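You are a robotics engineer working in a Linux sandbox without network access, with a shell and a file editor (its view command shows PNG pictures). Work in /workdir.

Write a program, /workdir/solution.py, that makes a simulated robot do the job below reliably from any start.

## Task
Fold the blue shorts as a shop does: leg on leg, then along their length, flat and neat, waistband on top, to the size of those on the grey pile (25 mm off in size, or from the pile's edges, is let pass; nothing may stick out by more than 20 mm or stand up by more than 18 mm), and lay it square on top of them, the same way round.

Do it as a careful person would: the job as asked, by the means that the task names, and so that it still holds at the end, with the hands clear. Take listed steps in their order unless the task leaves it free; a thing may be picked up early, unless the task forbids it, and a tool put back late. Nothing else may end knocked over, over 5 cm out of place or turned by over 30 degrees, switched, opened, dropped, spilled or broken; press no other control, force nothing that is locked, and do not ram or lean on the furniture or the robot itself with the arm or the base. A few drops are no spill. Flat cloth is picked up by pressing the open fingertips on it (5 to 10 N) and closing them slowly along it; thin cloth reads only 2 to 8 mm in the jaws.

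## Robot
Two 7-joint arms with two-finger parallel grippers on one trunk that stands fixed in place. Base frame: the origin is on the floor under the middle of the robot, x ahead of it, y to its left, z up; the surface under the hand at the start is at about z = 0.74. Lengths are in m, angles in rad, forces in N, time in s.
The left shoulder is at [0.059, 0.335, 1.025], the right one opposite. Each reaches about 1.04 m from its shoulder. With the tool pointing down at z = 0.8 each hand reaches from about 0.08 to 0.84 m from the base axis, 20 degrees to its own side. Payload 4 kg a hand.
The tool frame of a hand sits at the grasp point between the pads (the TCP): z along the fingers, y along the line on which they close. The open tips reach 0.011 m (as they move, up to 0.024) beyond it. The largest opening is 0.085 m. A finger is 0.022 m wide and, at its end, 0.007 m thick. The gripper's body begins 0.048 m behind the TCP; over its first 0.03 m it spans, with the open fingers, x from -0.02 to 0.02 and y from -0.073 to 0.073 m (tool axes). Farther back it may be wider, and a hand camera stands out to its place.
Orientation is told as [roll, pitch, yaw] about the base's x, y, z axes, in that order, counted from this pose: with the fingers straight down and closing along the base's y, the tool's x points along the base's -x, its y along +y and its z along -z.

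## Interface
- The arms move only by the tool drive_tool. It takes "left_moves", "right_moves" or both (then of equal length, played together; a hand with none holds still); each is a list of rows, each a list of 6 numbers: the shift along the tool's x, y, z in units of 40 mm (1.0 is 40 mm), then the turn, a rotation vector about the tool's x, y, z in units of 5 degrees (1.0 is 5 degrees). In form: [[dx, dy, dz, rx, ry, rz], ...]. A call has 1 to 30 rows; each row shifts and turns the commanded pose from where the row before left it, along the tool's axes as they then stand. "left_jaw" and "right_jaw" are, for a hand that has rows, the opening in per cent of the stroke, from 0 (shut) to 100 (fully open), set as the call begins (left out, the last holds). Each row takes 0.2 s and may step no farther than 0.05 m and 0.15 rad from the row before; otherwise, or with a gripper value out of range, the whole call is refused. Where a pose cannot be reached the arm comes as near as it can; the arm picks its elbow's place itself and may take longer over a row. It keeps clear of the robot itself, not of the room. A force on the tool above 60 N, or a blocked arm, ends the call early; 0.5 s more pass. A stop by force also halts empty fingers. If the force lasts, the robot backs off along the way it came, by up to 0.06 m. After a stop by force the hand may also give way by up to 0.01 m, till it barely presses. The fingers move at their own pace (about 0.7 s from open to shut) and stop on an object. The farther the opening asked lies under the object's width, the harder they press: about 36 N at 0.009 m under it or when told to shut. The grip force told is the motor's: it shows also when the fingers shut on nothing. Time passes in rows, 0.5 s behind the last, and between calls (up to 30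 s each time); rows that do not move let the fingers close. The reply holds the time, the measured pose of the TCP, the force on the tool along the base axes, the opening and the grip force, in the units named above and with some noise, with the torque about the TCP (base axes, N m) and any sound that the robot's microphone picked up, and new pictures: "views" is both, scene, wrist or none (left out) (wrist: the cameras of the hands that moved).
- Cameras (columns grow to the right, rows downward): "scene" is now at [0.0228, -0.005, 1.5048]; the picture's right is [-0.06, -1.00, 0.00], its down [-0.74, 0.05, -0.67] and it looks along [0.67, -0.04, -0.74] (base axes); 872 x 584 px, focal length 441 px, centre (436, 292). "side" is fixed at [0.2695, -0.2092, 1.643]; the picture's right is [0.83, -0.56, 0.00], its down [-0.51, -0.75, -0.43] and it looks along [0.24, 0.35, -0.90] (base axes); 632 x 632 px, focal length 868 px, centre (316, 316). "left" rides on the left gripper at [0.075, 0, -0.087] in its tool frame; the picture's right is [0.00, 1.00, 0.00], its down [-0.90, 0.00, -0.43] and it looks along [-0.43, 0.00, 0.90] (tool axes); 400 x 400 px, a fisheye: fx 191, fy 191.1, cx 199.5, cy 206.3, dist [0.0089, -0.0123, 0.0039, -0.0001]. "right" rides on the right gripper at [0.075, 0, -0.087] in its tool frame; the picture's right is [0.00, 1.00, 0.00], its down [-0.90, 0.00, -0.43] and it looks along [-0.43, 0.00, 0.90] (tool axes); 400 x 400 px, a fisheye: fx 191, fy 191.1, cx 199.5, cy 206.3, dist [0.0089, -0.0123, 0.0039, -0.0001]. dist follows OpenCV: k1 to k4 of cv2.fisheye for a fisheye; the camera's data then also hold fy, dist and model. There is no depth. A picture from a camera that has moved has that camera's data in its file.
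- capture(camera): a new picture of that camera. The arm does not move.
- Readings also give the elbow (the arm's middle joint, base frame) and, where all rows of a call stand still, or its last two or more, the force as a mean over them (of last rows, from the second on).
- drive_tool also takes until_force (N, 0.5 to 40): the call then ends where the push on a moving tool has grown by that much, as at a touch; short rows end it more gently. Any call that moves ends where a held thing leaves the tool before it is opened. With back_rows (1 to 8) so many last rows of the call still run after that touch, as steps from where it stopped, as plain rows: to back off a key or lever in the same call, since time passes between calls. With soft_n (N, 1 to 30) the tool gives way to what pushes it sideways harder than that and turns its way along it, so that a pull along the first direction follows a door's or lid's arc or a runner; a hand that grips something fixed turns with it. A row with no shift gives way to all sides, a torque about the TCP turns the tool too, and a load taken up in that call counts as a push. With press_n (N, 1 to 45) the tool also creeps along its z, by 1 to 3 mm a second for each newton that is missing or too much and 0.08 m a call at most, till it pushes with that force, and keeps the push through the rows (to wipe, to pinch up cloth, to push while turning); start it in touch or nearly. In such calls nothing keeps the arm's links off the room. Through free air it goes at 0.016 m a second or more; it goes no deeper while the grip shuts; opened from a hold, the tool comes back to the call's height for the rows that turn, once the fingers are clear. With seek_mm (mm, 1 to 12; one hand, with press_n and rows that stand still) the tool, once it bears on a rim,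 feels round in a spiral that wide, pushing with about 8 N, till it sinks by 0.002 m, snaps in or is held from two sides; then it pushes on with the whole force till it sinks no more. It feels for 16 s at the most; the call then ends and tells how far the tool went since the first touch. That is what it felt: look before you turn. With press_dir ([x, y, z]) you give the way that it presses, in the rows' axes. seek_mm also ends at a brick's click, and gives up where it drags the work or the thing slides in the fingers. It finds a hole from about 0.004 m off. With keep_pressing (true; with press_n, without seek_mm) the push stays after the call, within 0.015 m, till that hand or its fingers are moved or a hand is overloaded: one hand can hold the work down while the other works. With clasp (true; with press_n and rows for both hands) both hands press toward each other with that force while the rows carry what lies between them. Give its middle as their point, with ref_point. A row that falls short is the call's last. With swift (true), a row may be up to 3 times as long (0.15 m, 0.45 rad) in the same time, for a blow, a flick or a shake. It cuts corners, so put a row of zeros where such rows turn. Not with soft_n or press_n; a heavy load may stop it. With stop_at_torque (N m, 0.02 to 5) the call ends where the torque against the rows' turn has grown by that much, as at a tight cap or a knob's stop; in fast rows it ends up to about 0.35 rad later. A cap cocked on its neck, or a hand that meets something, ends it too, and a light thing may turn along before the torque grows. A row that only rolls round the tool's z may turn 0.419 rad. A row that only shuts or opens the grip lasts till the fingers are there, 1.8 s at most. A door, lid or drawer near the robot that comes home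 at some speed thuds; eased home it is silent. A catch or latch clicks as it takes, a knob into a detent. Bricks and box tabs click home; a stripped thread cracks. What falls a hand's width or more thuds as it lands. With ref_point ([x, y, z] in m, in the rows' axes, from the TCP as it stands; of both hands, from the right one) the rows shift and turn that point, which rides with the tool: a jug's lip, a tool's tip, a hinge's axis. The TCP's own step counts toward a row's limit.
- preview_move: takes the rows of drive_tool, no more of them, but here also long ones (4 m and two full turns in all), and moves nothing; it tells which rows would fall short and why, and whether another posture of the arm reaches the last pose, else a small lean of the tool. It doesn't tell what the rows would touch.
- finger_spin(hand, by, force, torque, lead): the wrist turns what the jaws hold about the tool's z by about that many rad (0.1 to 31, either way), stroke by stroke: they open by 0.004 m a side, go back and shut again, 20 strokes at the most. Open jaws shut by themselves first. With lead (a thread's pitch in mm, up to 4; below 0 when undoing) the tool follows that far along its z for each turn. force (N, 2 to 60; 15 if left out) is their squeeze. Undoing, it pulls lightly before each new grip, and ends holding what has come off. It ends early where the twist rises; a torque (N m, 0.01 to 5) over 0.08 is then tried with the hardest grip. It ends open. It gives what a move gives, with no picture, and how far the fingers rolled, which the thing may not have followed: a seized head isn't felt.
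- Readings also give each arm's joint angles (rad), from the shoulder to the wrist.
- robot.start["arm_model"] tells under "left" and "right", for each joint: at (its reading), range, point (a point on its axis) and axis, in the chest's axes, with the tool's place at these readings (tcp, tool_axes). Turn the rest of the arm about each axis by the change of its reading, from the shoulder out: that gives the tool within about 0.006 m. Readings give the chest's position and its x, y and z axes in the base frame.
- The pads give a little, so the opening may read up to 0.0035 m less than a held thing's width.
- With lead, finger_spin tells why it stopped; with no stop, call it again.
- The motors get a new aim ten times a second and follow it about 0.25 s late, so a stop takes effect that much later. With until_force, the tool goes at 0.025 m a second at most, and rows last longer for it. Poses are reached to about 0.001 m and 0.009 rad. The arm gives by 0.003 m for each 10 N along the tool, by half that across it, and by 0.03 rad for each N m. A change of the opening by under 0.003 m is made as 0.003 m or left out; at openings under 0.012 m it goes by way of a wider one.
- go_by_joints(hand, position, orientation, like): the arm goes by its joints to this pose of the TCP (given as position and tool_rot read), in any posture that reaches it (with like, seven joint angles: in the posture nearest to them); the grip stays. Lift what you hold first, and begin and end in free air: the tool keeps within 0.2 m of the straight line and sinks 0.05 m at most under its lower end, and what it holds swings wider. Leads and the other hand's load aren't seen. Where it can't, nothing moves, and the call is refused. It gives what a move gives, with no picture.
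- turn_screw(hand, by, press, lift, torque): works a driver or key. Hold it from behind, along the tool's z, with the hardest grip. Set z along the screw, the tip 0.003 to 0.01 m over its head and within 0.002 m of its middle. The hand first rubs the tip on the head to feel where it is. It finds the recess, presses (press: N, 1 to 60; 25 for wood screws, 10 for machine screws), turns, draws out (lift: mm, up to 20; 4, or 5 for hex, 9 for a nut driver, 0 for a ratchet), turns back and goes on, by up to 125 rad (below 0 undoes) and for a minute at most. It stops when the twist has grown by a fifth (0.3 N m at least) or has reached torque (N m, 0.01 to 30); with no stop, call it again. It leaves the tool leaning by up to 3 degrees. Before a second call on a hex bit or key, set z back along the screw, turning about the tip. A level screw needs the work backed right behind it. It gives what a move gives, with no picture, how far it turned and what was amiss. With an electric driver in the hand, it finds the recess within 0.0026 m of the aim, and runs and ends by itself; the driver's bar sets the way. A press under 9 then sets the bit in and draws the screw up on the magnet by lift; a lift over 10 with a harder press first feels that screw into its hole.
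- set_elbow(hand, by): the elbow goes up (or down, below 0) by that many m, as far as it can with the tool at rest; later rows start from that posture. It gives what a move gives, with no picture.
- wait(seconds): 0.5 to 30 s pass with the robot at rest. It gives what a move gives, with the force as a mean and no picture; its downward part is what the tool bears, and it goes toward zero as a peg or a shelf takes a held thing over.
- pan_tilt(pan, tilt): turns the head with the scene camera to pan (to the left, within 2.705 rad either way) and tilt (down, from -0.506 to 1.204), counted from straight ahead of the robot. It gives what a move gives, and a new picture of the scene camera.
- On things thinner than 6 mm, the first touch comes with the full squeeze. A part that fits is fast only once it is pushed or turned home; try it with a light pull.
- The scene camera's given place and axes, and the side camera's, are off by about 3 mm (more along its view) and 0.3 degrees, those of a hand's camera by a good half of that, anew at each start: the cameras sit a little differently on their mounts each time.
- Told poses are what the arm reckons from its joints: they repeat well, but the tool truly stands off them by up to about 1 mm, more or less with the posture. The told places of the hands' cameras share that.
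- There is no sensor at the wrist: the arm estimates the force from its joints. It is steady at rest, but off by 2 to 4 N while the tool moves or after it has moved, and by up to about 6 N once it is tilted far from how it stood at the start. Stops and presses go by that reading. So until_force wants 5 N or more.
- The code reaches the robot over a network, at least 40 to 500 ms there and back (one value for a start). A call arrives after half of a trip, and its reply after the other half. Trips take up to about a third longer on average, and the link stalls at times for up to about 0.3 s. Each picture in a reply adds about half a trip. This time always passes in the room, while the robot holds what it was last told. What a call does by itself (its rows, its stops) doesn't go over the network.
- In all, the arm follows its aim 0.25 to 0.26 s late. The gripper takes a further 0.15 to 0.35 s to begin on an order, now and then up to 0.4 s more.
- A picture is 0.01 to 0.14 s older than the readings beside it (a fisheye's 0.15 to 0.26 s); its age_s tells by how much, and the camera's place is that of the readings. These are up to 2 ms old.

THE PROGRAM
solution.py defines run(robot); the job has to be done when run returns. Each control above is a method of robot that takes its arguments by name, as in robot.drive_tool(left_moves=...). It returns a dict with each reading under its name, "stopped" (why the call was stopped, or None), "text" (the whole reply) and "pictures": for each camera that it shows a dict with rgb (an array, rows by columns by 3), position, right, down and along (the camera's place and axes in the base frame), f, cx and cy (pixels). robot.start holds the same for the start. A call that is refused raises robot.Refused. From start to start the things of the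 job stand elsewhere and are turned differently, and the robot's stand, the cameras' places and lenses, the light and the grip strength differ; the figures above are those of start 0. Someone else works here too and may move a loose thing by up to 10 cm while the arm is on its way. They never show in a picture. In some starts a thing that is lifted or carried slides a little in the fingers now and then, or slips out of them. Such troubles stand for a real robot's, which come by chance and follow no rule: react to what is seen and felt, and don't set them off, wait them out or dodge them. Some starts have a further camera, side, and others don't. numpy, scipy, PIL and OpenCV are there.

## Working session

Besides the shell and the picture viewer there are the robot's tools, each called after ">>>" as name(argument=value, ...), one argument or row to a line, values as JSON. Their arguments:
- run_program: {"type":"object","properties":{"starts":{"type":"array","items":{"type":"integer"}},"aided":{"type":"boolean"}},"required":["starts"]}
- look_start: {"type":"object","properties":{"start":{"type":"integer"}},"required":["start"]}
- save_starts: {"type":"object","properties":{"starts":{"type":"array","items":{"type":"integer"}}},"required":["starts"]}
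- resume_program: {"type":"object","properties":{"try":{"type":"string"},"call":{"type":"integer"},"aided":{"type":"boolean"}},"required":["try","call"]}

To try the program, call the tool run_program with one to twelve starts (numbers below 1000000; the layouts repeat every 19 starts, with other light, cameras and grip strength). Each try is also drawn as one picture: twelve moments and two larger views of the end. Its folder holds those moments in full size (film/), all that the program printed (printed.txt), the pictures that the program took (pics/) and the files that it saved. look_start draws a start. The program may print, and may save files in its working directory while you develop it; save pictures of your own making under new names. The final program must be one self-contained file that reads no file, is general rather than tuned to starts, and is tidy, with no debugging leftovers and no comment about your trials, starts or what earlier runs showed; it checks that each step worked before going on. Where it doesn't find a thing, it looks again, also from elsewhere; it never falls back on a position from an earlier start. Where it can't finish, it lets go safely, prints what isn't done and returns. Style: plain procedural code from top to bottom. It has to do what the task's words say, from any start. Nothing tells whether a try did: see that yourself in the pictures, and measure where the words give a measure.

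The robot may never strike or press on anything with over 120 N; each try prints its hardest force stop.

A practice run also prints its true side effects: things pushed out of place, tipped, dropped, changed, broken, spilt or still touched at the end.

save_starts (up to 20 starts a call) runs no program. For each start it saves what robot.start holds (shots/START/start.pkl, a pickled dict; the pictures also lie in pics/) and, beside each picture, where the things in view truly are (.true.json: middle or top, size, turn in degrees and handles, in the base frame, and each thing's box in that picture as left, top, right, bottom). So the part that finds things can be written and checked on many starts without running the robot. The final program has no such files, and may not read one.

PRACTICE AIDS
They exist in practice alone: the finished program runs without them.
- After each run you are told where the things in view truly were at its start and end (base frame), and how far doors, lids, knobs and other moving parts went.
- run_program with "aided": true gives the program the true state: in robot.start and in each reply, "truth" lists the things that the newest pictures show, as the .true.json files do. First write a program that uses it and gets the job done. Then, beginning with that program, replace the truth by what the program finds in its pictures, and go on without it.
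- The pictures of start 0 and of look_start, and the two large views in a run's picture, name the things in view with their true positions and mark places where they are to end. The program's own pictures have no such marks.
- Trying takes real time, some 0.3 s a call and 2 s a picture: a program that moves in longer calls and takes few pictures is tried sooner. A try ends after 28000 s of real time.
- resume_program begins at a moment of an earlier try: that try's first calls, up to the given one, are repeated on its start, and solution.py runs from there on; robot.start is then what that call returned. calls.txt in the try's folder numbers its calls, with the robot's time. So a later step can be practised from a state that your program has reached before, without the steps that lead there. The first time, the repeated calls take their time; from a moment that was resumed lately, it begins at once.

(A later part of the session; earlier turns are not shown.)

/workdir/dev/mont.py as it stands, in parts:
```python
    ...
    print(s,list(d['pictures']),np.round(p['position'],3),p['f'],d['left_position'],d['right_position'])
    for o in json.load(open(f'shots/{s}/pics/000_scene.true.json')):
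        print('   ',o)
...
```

View /workdir/runs/002_start0/film.png

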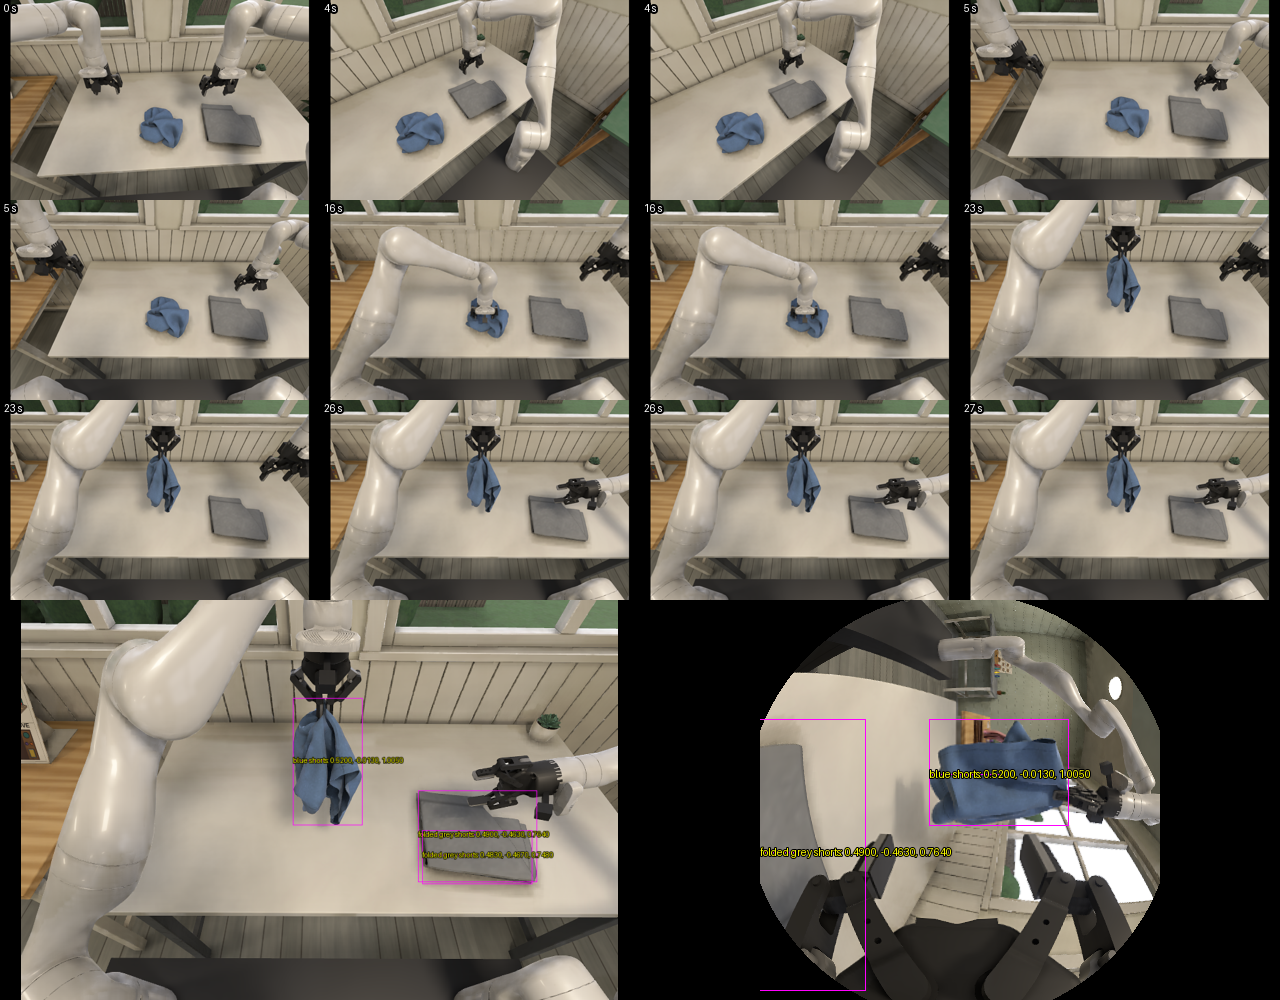

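```bash
cd /workdir; cat > dev/cam.py <<'E'
import numpy as np, cv2, json
def load(path):
    c=json.load(open(path+'.json'))
    c={k:(np.array(v) if isinstance(v,list) else v) for k,v in c.items()}
    c['rgb']=cv2.imread(path+'.png')[...,::-1].copy()
    return c
def project(c,P):
    d=np.asarray(P,float)-c['position']
    x,y,z=d@c['right'],d@c['down'],d@c['along']
    if c.get('model')=='fisheye':
        r=np.hypot(x,y)+1e-12; t=np.arctan2(r,z); k=c['dist']
        s=t*(1+k[0]*t**2+k[1]*t**4+k[2]*t**6+k[3]*t**8)/r
        return np.stack([c['cx']+c['f']*x*s,c['cy']+c['fy']*y*s],-1)
    z=np.maximum(z,1e-6)
    return np.stack([c['cx']+c['f']*x/z,c['cy']+c['f']*y/z],-1)
def top(c,x0,x1,y0,y1,z,res=0.001):
    X,Y=np.meshgrid(np.arange(x1,x0,-res),np.arange(y1,y0,-res),indexing='ij')
    uv=project(c,np.stack([X,Y,np.full_like(X,z)],-1)).astype(np.float32)
    return cv2.remap(c['rgb'],uv[...,0],uv[...,1],cv2.INTER_CUBIC)
E
python3 - <<'E'
import sys; sys.path.insert(0,'dev')
from cam import *
a=top(load('runs/002_start0/pics/001_right'),0.28,0.70,-0.68,-0.26,0.77,0.0006)
b=top(load('runs/002_start0/pics/002_scene'),0.28,0.70,-0.68,-0.26,0.77,0.0006)
c=top(load('runs/002_start0/pics/004_left'),0.28,0.70,-0.26,0.16,0.78,0.0006)
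d=cv2.resize(load('runs/002_start0/pics/010_right')['rgb'][80:280,130:330],c.shape[1::-1],interpolation=cv2.INTER_CUBIC)
h=min(a.shape[0],c.shape[0]);w=min(a.shape[1],c.shape[1])
im=np.vstack([np.hstack([a[:h,:w],b[:h,:w]]),np.hstack([c[:h,:w],d[:h,:w]])])
cv2.imwrite('dev/v.png',np.clip(im[...,::-1]*1.3,0,255).astype(np.uint8))
E
```

```text
(no output)
```

View /workdir/dev/v.png

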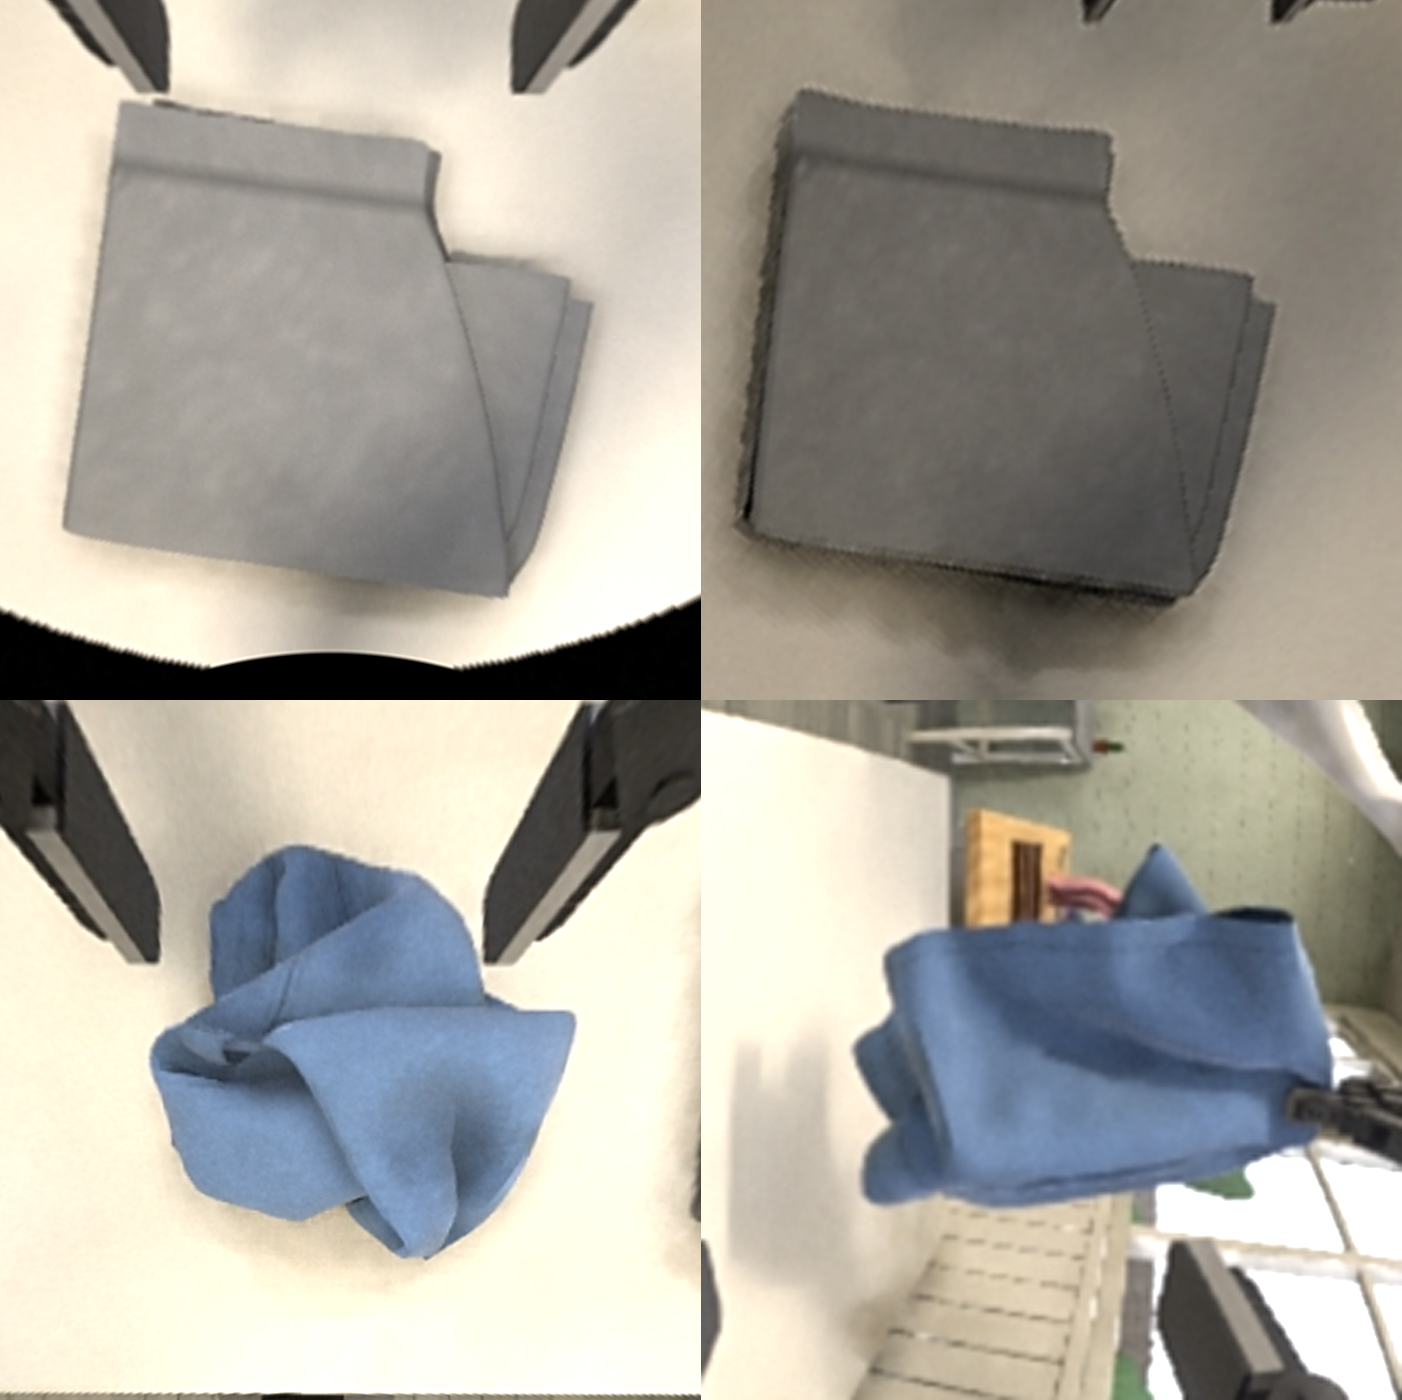

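```bash
cd /workdir; python3 - <<'E'
import sys,glob; sys.path.insert(0,'dev')
from cam import *
import mujoco; print(mujoco.__version__)
ims=[]
for s in range(19):
    c=load(f'shots/{s}/pics/000_scene')
    im=top(c,0.0,1.3,-1.5,1.1,0.74,0.005)[...,::-1].copy()
    f=lambda x,y:(int((1.1-y)/0.005),int((1.3-x)/0.005))
    for x in (0.25,0.5,0.75,1.0): cv2.line(im,f(x,1.1),f(x,-1.5),(0,200,0),1)
    for y in (-1,-0.5,0,0.5,1): cv2.line(im,f(0,y),f(1.3,y),(0,200,0),1)
    for y in (0.335,-0.335): cv2.circle(im,f(0.059,y),int(0.73/0.005),(0,0,255),1)
    cv2.putText(im,str(s),(10,30),0,1,(0,255,255),2)
    ims.append(im)
    T={}
    for g in glob.glob(f'shots/{s}/pics/*.true.json'):
        for o in json.load(open(g))['things']:
            T[(o['name'],o['centre'][2])]=o
    print(s,[(o['centre'],o.get('yaw')) for k,o in sorted(T.items())])
ims.append(ims[0]*0)
cv2.imwrite('dev/v.png',np.vstack([np.hstack(ims[i*4:i*4+4]) for i in range(5)]))
E
```

```text
3.10.0
0 [([0.492, -0.053, 0.769], None), ([0.483, -0.467, 0.748], -100.0), ([0.49, -0.463, 0.764], -97.0)]
1 [([0.49, -0.052, 0.769], None), ([0.593, -0.55, 0.748], -73.0), ([0.601, -0.548, 0.764], -71.0)]
2 [([0.489, -0.59, 0.769], None)]
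3 [([0.528, -0.225, 0.769], None)]
4 [([0.48, -0.085, 0.769], None), ([0.401, -0.494, 0.748], -94.0), ([0.409, -0.483, 0.764], -91.0)]
5 [([0.638, -0.229, 0.769], None), ([0.593, -0.562, 0.748], -84.0), ([0.597, -0.554, 0.764], -82.0)]
6 [([0.411, -0.197, 0.769], None), ([0.496, -0.536, 0.748], -73.0), ([0.504, -0.535, 0.764], -70.0)]
7 [([0.508, -0.066, 0.769], None), ([0.448, -0.501, 0.748], -101.0), ([0.455, -0.498, 0.764], -98.0)]
8 [([0.532, 0.148, 0.769], None)]
9 [([0.575, 0.184, 0.769], None), ([0.585, -0.191, 0.748], -82.0), ([0.588, -0.185, 0.764], -79.0)]
10 [([0.677, -0.214, 0.769], None)]
11 [([0.554, -0.176, 0.769], None)]
12 [([0.649, -0.239, 0.769], None)]
13 [([0.589, 0.291, 0.769], None), ([0.638, -0.106, 0.748], -87.0), ([0.643, -0.095, 0.764], -84.0)]
14 [([0.608, -0.139, 0.769], None), ([0.677, -0.468, 0.748], -68.0), ([0.689, -0.47, 0.764], -66.0)]
15 [([0.52, -0.005, 0.769], None), ([0.635, -0.498, 0.748], -68.0), ([0.646, -0.5, 0.764], -66.0)]
16 [([0.608, -0.16, 0.769], None), ([0.641, -0.544, 0.748], -104.0), ([0.646, -0.542, 0.764], -101.0)]
17 [([0.494, 0.295, 0.769], None), ([0.477, -0.103, 0.748], -115.0), ([0.475, -0.107, 0.764], -112.0)]
18 [([0.556, -0.093, 0.769], None), ([0.61, -0.455, 0.748], -93.0), ([0.618, -0.442, 0.764], -90.0)]
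```

View /workdir/dev/v.png

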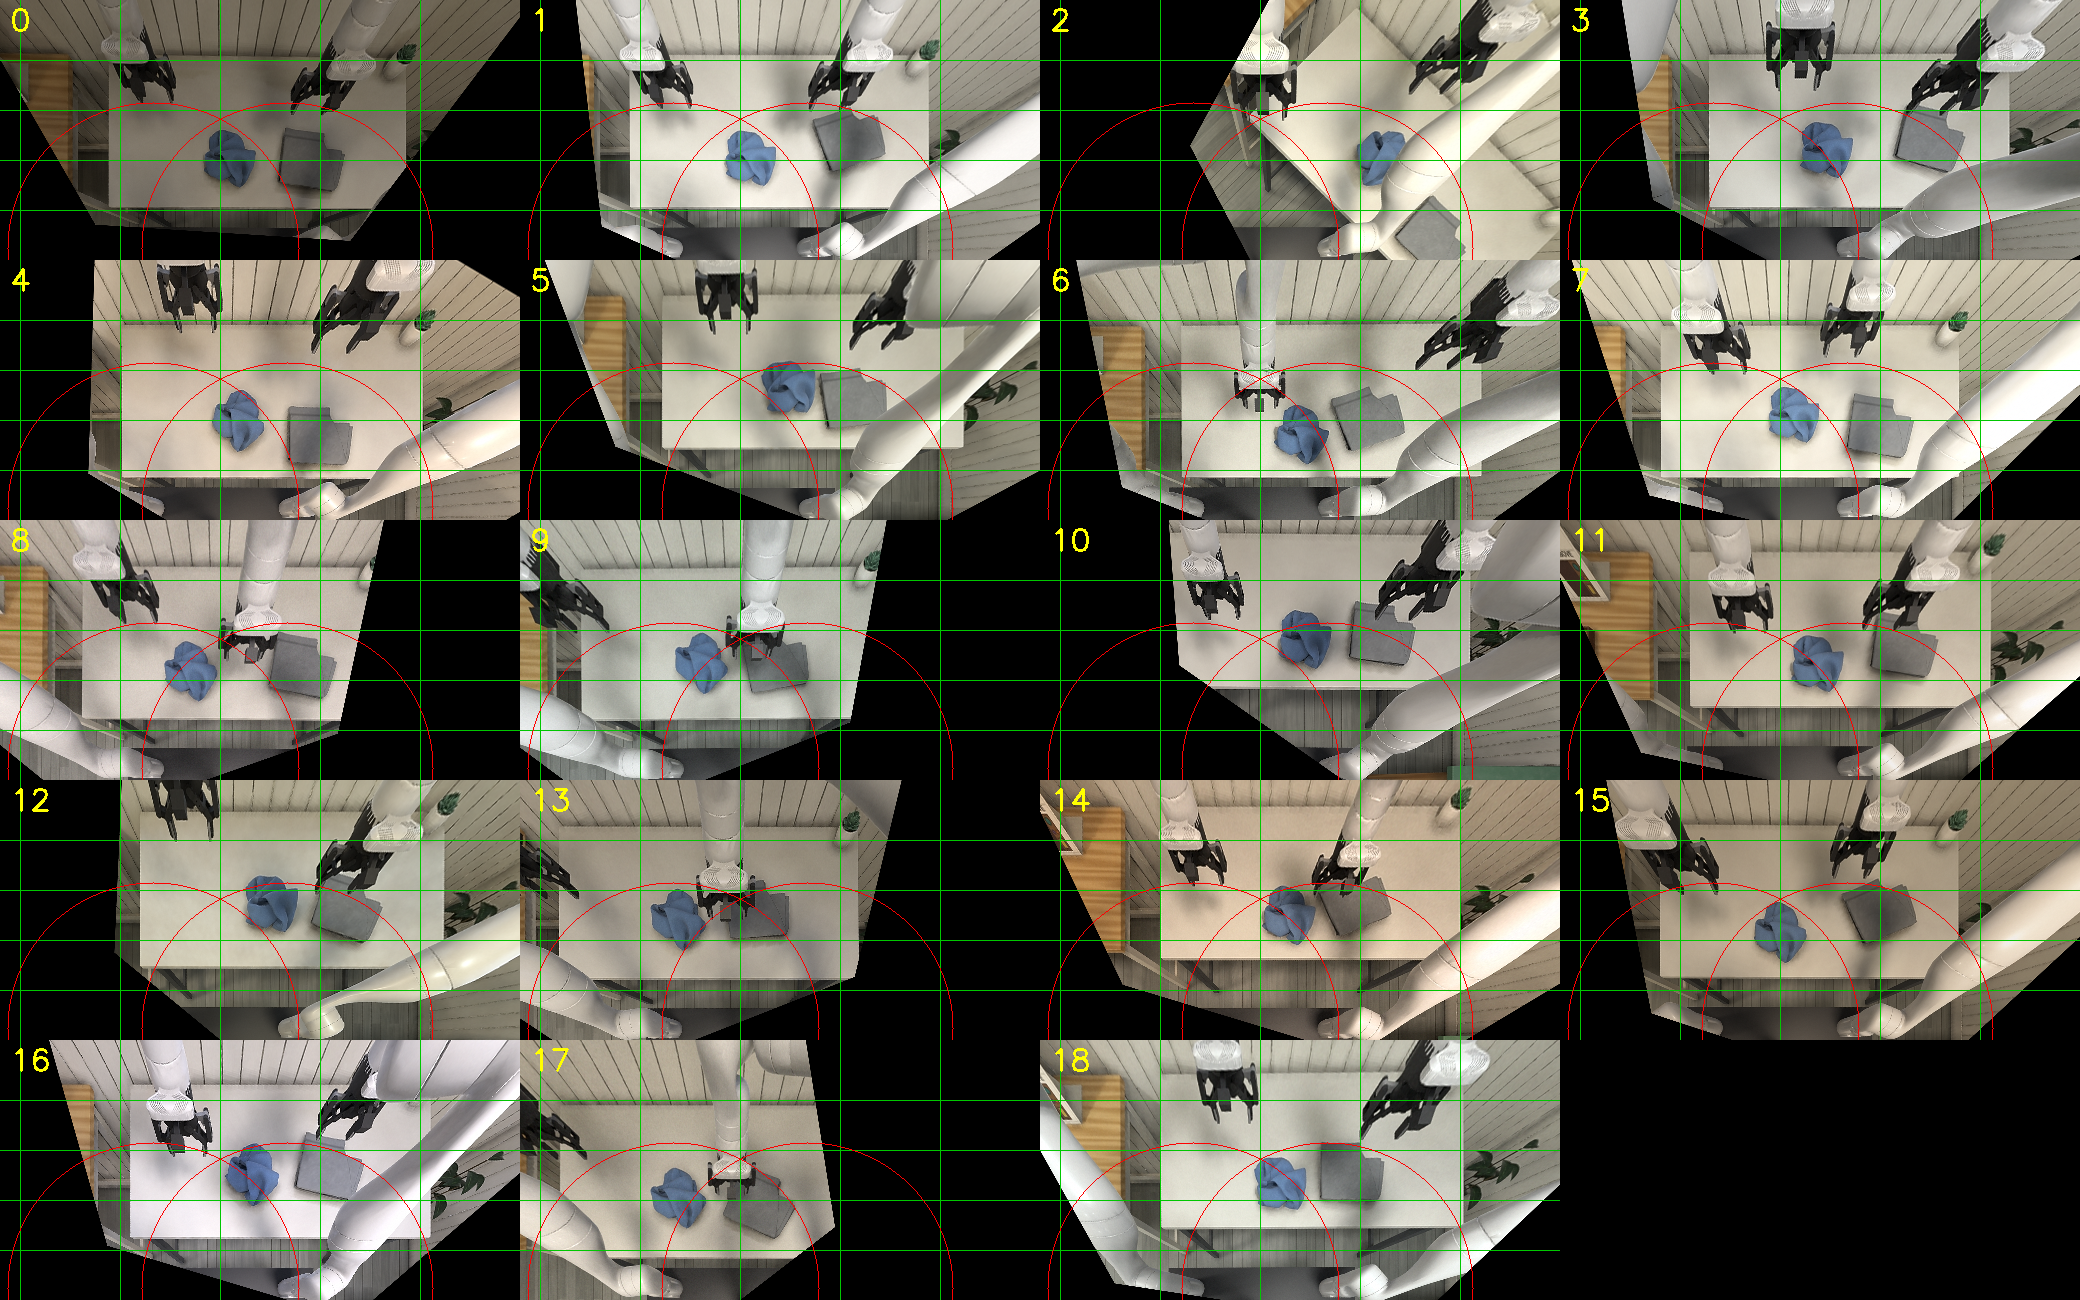

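```bash
cd /workdir; cat > dev/lib1.py <<'E'
import time, pickle
import numpy as np, cv2
from scipy.spatial.transform import Rotation as Rot

HANDS = ('left', 'right')
SIDE = {'left': 1., 'right': -1.}
SHOULDER = {'left': np.array([0.059, 0.335, 1.025]), 'right': np.array([0.059, -0.335, 1.025])}
DOWN = np.diag([1., -1., -1.])
ZT = 0.74
S = {}
CMD = {}
T0 = time.time()

def say(*a):
    print('[%5.1f|%4.0f]' % (S.get('t', 0), time.time() - T0), *[np.round(x, 3).tolist() if isinstance(x, (np.ndarray, float)) else x for x in a], flush=True)

def unit(v):
    v = np.asarray(v, float)
    return v / (np.linalg.norm(v) + 1e-12)

def heading(a):
    return np.array([np.cos(a), np.sin(a)])

def frame(q):
    return (Rot.from_rotvec([q[4], -q[3], 0.]) * Rot.from_rotvec([0., 0., q[5]])).as_matrix() @ DOWN

def measured(h, near):
    R = Rot.from_euler('xyz', S[h + '_tool_rot']).as_matrix() @ np.diag([-1., 1., -1.])
    z = R[:, 2]
    lean = unit(z[:2]) * np.arccos(np.clip(-z[2], -1, 1))
    x = Rot.from_rotvec([-lean[1], lean[0], 0.]).as_matrix() @ R[:, 0]
    yaw = np.arctan2(x[1], x[0])
    yaw += 2 * np.pi * np.round((near - yaw) / (2 * np.pi))
    return np.array([*S[h + '_position'], *lean, yaw])

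def note(r):
    S.update({k: v for k, v in r.items() if k != 'pictures'})
    return r

def begin(robot):
    note(robot.start)
    for h in HANDS:
        j7 = S[h + '_joint angles'][6]
        CMD[h] = measured(h, -SIDE[h] * (j7 + 0.6))

def row(a, b):
    A, B = frame(a), frame(b)
    return [float(v) for v in (*(A.T @ (b[:3] - a[:3]) / 0.04), *(Rot.from_matrix(A.T @ B).as_rotvec() / np.radians(5)))]

def send(robot, poses, **kw):
    args = {}
    for h, qs in poses.items():
        args[h + '_moves'] = [row(a, b) for a, b in zip([CMD[h]] + qs[:-1], qs)]
    r = note(robot.drive_tool(**args, **kw))
    for h, qs in poses.items():
        m = measured(h, qs[-1][5])
        off = np.linalg.norm(row(m, qs[-1])[3:]) * np.radians(5)
        lost = r['stopped'] or 'press_n' in kw or np.linalg.norm(m[:3] - qs[-1][:3]) > 0.008 or off > 0.04
        CMD[h] = m if lost else qs[-1].copy()
    say('  drive', len(qs), {k: v for k, v in kw.items() if k != 'press_dir'}, r['stopped'] or '', *[(h[0], r[h + '_position'], r[h + '_force'], r[h + '_gripper_width']) for h in poses])
    for l in r['text'].split('\n'):
        if 'reach' in l or 'sound' in l or 'clear' in l or 'short' in l: say('     !', l)
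    return r

def move(robot, paths, step=0.048, turn=0.14, hold=0, views=None, **kw):
    paths = {h: np.atleast_2d(np.array(w, float)) for h, w in paths.items()}
    paths = {h: np.vstack([CMD[h], w]) for h, w in paths.items()}
    cost = np.max([np.maximum(np.linalg.norm(np.diff(w[:, :3], axis=0), axis=1) / step,
                              (np.linalg.norm(np.diff(w[:, 3:5], axis=0), axis=1) + abs(np.diff(w[:, 5]))) / turn) for w in paths.values()], axis=0)
    s = np.concatenate([[0], np.cumsum(cost + 1e-9)])
    n = max(1, int(np.ceil(s[-1] - 1e-6)))
    at = np.concatenate([np.linspace(0, s[-1], n + 1)[1:], np.full(hold, s[-1])])
    poses = {h: [np.array([np.interp(t, s, w[:, k]) for k in range(6)]) for t in at] for h, w in paths.items()}
    for i in range(0, len(at), 29):
        more = {'views': views} if views and i + 29 >= len(at) else {}
        r = send(robot, {h: q[i:i + 29] for h, q in poses.items()}, **kw, **more)
        if r['stopped']: break
    return r

def wrist_gap(h, q):
    return np.linalg.norm(q[:3] - 0.31 * frame(q)[:, 2] - SHOULDER[h])

def wrist_bend(h, q):
    z = frame(q)[:, 2]
    w = q[:3] - 0.31 * z - SHOULDER[h]
    d = np.clip(np.linalg.norm(w), 0.2, 0.734)
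    u = unit(w)
    up = unit(np.array([0, 0.6 * SIDE[h], 1.]) - u * (u @ [0, 0.6 * SIDE[h], 1.]))
    a = np.arccos(np.clip((0.3143 ** 2 + d * d - 0.4208 ** 2) / (2 * 0.3143 * d), -1, 1))
    return np.arccos(np.clip((u * np.cos(a) - up * np.sin(a)) @ z, -1, 1))

def easy(h, p, yaw=None, least=0.):
    out = np.arctan2(*(np.array(p[:2]) - SHOULDER[h][:2])[::-1])
    yaw = out if yaw is None else yaw
    for t in np.arange(least, 1.75, 0.03):
        q = np.array([*p, *(t * heading(yaw)), yaw])
        if wrist_gap(h, q) < 0.69 and wrist_bend(h, q) < 1.85: return q
    say('NO POSE', h, np.array(p))
    return q

def tips(w):
    return 0.0243 - 0.057 * (1 - np.sqrt(1 - ((w / 2 - 0.0055) / 0.057) ** 2))

def at_tips(h, xy, z, yaw, w, least=0.):
    q = easy(h, [*xy, z + 0.02], yaw, least)
    t = np.linalg.norm(q[3:5])
    q[2] = z + tips(w) * np.cos(t) + 0.011 * np.sin(t)
    q[:2] -= heading(q[5]) * (tips(w) * np.sin(t) - 0.011 * np.cos(t) * min(1, t / 0.2))
    return q

def up(q, dz):
    return q + np.array([0, 0, dz, 0, 0, 0])

def press(robot, hands, n, force, **kw):
    d = frame(CMD[hands[0]]).T @ [0, 0, -1.]
    return send(robot, {h: [CMD[h]] * n for h in hands}, press_n=force, press_dir=[float(v) for v in d], **kw)

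def project(c, P):
    d = np.asarray(P, float) - c['position']
    x, y, z = d @ c['right'], d @ c['down'], d @ c['along']
    if c.get('model') == 'fisheye':
        r = np.hypot(x, y) + 1e-12; t = np.arctan2(r, z); k = c['dist']
        s = t * (1 + k[0] * t ** 2 + k[1] * t ** 4 + k[2] * t ** 6 + k[3] * t ** 8) / r
        return np.stack([c['cx'] + c['f'] * x * s, c['cy'] + c['fy'] * y * s], -1)
    z = np.maximum(z, 1e-6)
    return np.stack([c['cx'] + c['f'] * x / z, c['cy'] + c['f'] * y / z], -1)

RES = 0.002
GX, GY = np.meshgrid(np.arange(1.3, 0.0, -RES), np.arange(1.0, -1.1, -RES), indexing='ij')

def top(c, z):
    uv = project(c, np.stack([GX, GY, np.full_like(GX, z)], -1)).astype(np.float32)
    return cv2.remap(c['rgb'], uv[..., 0], uv[..., 1], cv2.INTER_LINEAR)

def blue(rgb):
    f = cv2.GaussianBlur(rgb, (0, 0), 0.8).astype(np.float32)
    return ((f[..., 2] - f[..., 0]) / (f[..., 2] + f[..., 0] + 12) > 0.13) & (f[..., 2] > f[..., 1])

def cloth(c, z):
    m = cv2.morphologyEx(blue(top(c, z)).astype(np.uint8), cv2.MORPH_OPEN, np.ones((3, 3), np.uint8))
    n, lab, st, _ = cv2.connectedComponentsWithStats(m)
    m = lab == 1 + np.argmax(st[1:, 4])
    return np.stack([GX[m], GY[m]], -1)

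def truth(r):
    for o in r.get('truth') or []:
        if 'blue' in o['name']: say('   TRUTH', {k: v for k, v in o.items() if k not in ('name', 'box', 'corners')})
E
cat > dev/e2.py <<'E'
def park(h):
    return easy(h, [0.42, SIDE[h] * 0.55, 1.02], 0.)

def pinch(robot, h, xy, yaw, w, z=0.006):
    q = at_tips(h, xy, ZT + z, yaw, w)
    move(robot, {h: [up(q, 0.10)]}, views='wrist', **{h + '_jaw': w / 0.00085})
    move(robot, {h: [q]})
    press(robot, [h], 3, 7)
    r = press(robot, [h], 1, 7, views='wrist', **{h + '_jaw': 0})
    print(r['text'])

def trail(robot, h, x, y0, y1):
    o = 'left' if h == 'right' else 'right'
    p0 = CMD[h][:3]
    hi = np.array([x, y0, 1.47])
    a = [easy(h, p0 + (hi - p0) * [s * s, s * s, s]) for s in np.linspace(0.15, 1, 7)]
    b = [CMD[o] + (park(o) - CMD[o]) * [s, s, min(1, 3 * s), s, s, s] for s in np.linspace(0.15, 1, 7)]
    r = move(robot, {h: a, o: b}, hold=2, views='both'); truth(r)
    a = [easy(h, [x, y0 + (y1 - y0) * s, 0.86 + (1.47 - 0.86) * (1 - s) ** 1.3]) for s in np.linspace(0.1, 1, 10)]
    r = move(robot, {h: a}, views='scene'); truth(r)
    P = cloth(r['pictures']['scene'], ZT + 0.005)
    d = np.linalg.norm(P - CMD[h][:2], axis=1)
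    far = P[d > d.max() - 0.008].mean(0)
    near = P[np.linalg.norm(P - far, axis=1) < 0.06].mean(0)
    say('tip', far, d.max())
    return far, unit(near - far)

def run(robot):
    begin(robot)
    r = move(robot, {h: park(h) for h in HANDS}, turn=0.14)
    r = note(robot.pan_tilt(pan=0., tilt=0.95))
    P = cloth(r['pictures']['scene'], ZT + 0.03)
    c = P.mean(0)
    k = int(round(r['pictures']['scene']['f'])) % 2
    say('heap', c, k)
    pinch(robot, 'left', c, None, 0.085, 0.035)
    far, inw = trail(robot, 'left', 0.55, -0.15, 0.55)
    yaw = np.pi / 2 if k and np.linalg.norm(far - SHOULDER['right'][:2]) < 0.66 else 0.
    pinch(robot, 'right', far + inw * 0.025, yaw, 0.06)
    send(robot, {'left': [CMD['left']]}, left_jaw=70)
    far, inw = trail(robot, 'right', 0.55, 0.33, -0.35)
    pinch(robot, 'left', far + inw * 0.025, -yaw, 0.06)
    L = np.linalg.norm(CMD['left'][:3] - CMD['right'][:3])
    say('length', L)
    def pair(x, z, L=L, least=0.):
        return {h: easy(h, [x, 0.1 + SIDE[h] * L / 2, z], 0., least) for h in HANDS}
    def seq(ps):
        return {h: [p[h] for p in ps] for h in HANDS}
    r = move(robot, seq([pair(0.55, 1.0), pair(0.6, 1.25)]), views='scene'); truth(r)
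    robot.capture(camera='side')
    ps = [pair(0.85, 1.2)] + [pair(0.85 - 0.5 * s, 0.79 + 0.41 * (1 - s) ** 1.5, least=0.5) for s in np.linspace(0.1, 1, 10)]
    r = move(robot, seq(ps), views='scene'); truth(r)
    send(robot, {h: [CMD[h]] for h in HANDS}, left_jaw=70, right_jaw=70)
    r = move(robot, {h: [up(CMD[h], 0.1), park(h)] for h in HANDS}, views='both'); truth(r)
    robot.capture(camera='side')
    r = move(robot, {'left': easy('left', [0.5, 0.1, 1.05], 0.)}, views='wrist'); truth(r)
E
cat dev/lib1.py dev/e2.py > solution.py
python3 - <<'E'
exec(open('/workdir/solution.py').read())
for h in HANDS:
    for p in ([0.55,-0.15,1.47],[0.55,0.33,1.47],[0.55,0.55,0.86],[0.85,0.43,1.2],[0.85,-0.23,1.2],[0.42,.55,1.02],[.52,-.014,1.156],[0.35,0.43,0.79]):
        q=easy(h,p); print(h,np.round(q,2),round(wrist_gap(h,q),3),round(wrist_bend(h,q),2))
print(frame(np.array([0,0,0,0.5,0,0])), frame(np.array([0,0,0,0,0.5,np.pi/2])))
print(wrist_bend('left',np.array([.52,-.014,1.156,0,0,0])),wrist_bend('left',np.array([.508,.192,1.034,0,0,0])))
d=pickle.load(open('/workdir/shots/0/start.pkl','rb'))
class R: start=d
begin(R); print(CMD, frame(CMD['left']))
for s in (0,1,7,15,4,18): print(s,int(round(pickle.load(open(f'/workdir/shots/{s}/start.pkl','rb'))['pictures']['scene']['f']))%2)
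E
```

```text
left [ 0.55 -0.15  1.47  0.85 -0.84 -0.78] 0.687 0.94
left [ 0.55  0.33  1.47  0.9  -0.01 -0.01] 0.684 1.63
left [0.55 0.55 0.86 0.   0.   0.41] 0.555 1.11
left [0.85 0.43 1.2  0.83 0.1  0.12] 0.683 0.99
left [ 0.85 -0.23  1.2   1.25 -0.89 -0.62] 0.688 0.18
left [0.42 0.55 1.02 0.   0.   0.54] 0.519 1.41
left [ 0.52 -0.01  1.16  0.12 -0.09 -0.65] 0.689 1.73
left [0.35 0.43 0.79 0.   0.   0.32] 0.315 0.65
right [ 0.55 -0.15  1.47  0.87  0.33  0.36] 0.688 1.49
right [0.55 0.33 1.47 0.93 1.25 0.93] 0.684 0.34
[  0.0|   0] NO POSE right [0.55, 0.55, 0.86]
right [0.55 0.55 0.86 0.84 1.52 1.06] 0.739 0.53
[  0.0|   0] NO POSE right [0.85, 0.43, 1.2]
right [0.85 0.43 1.2  1.25 1.21 0.77] 0.804 0.08
right [ 0.85 -0.23  1.2   0.83  0.11  0.13] 0.684 0.97
right [0.42 0.55 1.02 0.43 1.06 1.18] 0.686 0.21
right [ 0.52 -0.01  1.16  0.1   0.07  0.61] 0.684 1.75
right [0.35 0.43 0.79 0.16 0.42 1.21] 0.685 0.76
[[ 0.87758256  0.          0.47942554]
 [ 0.         -1.          0.        ]
 [ 0.47942554  0.         -0.87758256]] [[ 1.66533454e-16  1.00000000e+00  0.00000000e+00]
 [ 8.77582562e-01 -1.66533454e-16  4.79425539e-01]
 [ 4.79425539e-01 -8.32667268e-17 -8.77582562e-01]]
2.066848871981517 1.4421693017408035
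{'left': array([ 0.5081    ,  0.1922    ,  1.0345    ,  0.        ,  0.        ,
       -3.14159265]), 'right': array([ 4.67700000e-01, -2.77500000e-01,  1.04240000e+00, -5.99999100e-06,
       -1.99999100e-03,  3.13859265e+00])} [[-1.0000000e+00 -1.2246468e-16  0.0000000e+00]
 [-1.2246468e-16  1.0000000e+00  0.0000000e+00]
 [ 0.0000000e+00  0.0000000e+00 -1.0000000e+00]]
0 1
1 1
7 1
15 1
4 1
18 1
```

```bash
cd /workdir; sed -i "s/k = int(round(r\['pictures'\]\['scene'\]\['f'\])) % 2/k = int(r['pictures']['scene']['f'] < 390)/" dev/e2.py; cat dev/lib1.py dev/e2.py > solution.py; grep -n "k = " solution.py
```

```text
122:        r = np.hypot(x, y) + 1e-12; t = np.arctan2(r, z); k = c['dist']
181:    k = int(r['pictures']['scene']['f'] < 390)
```

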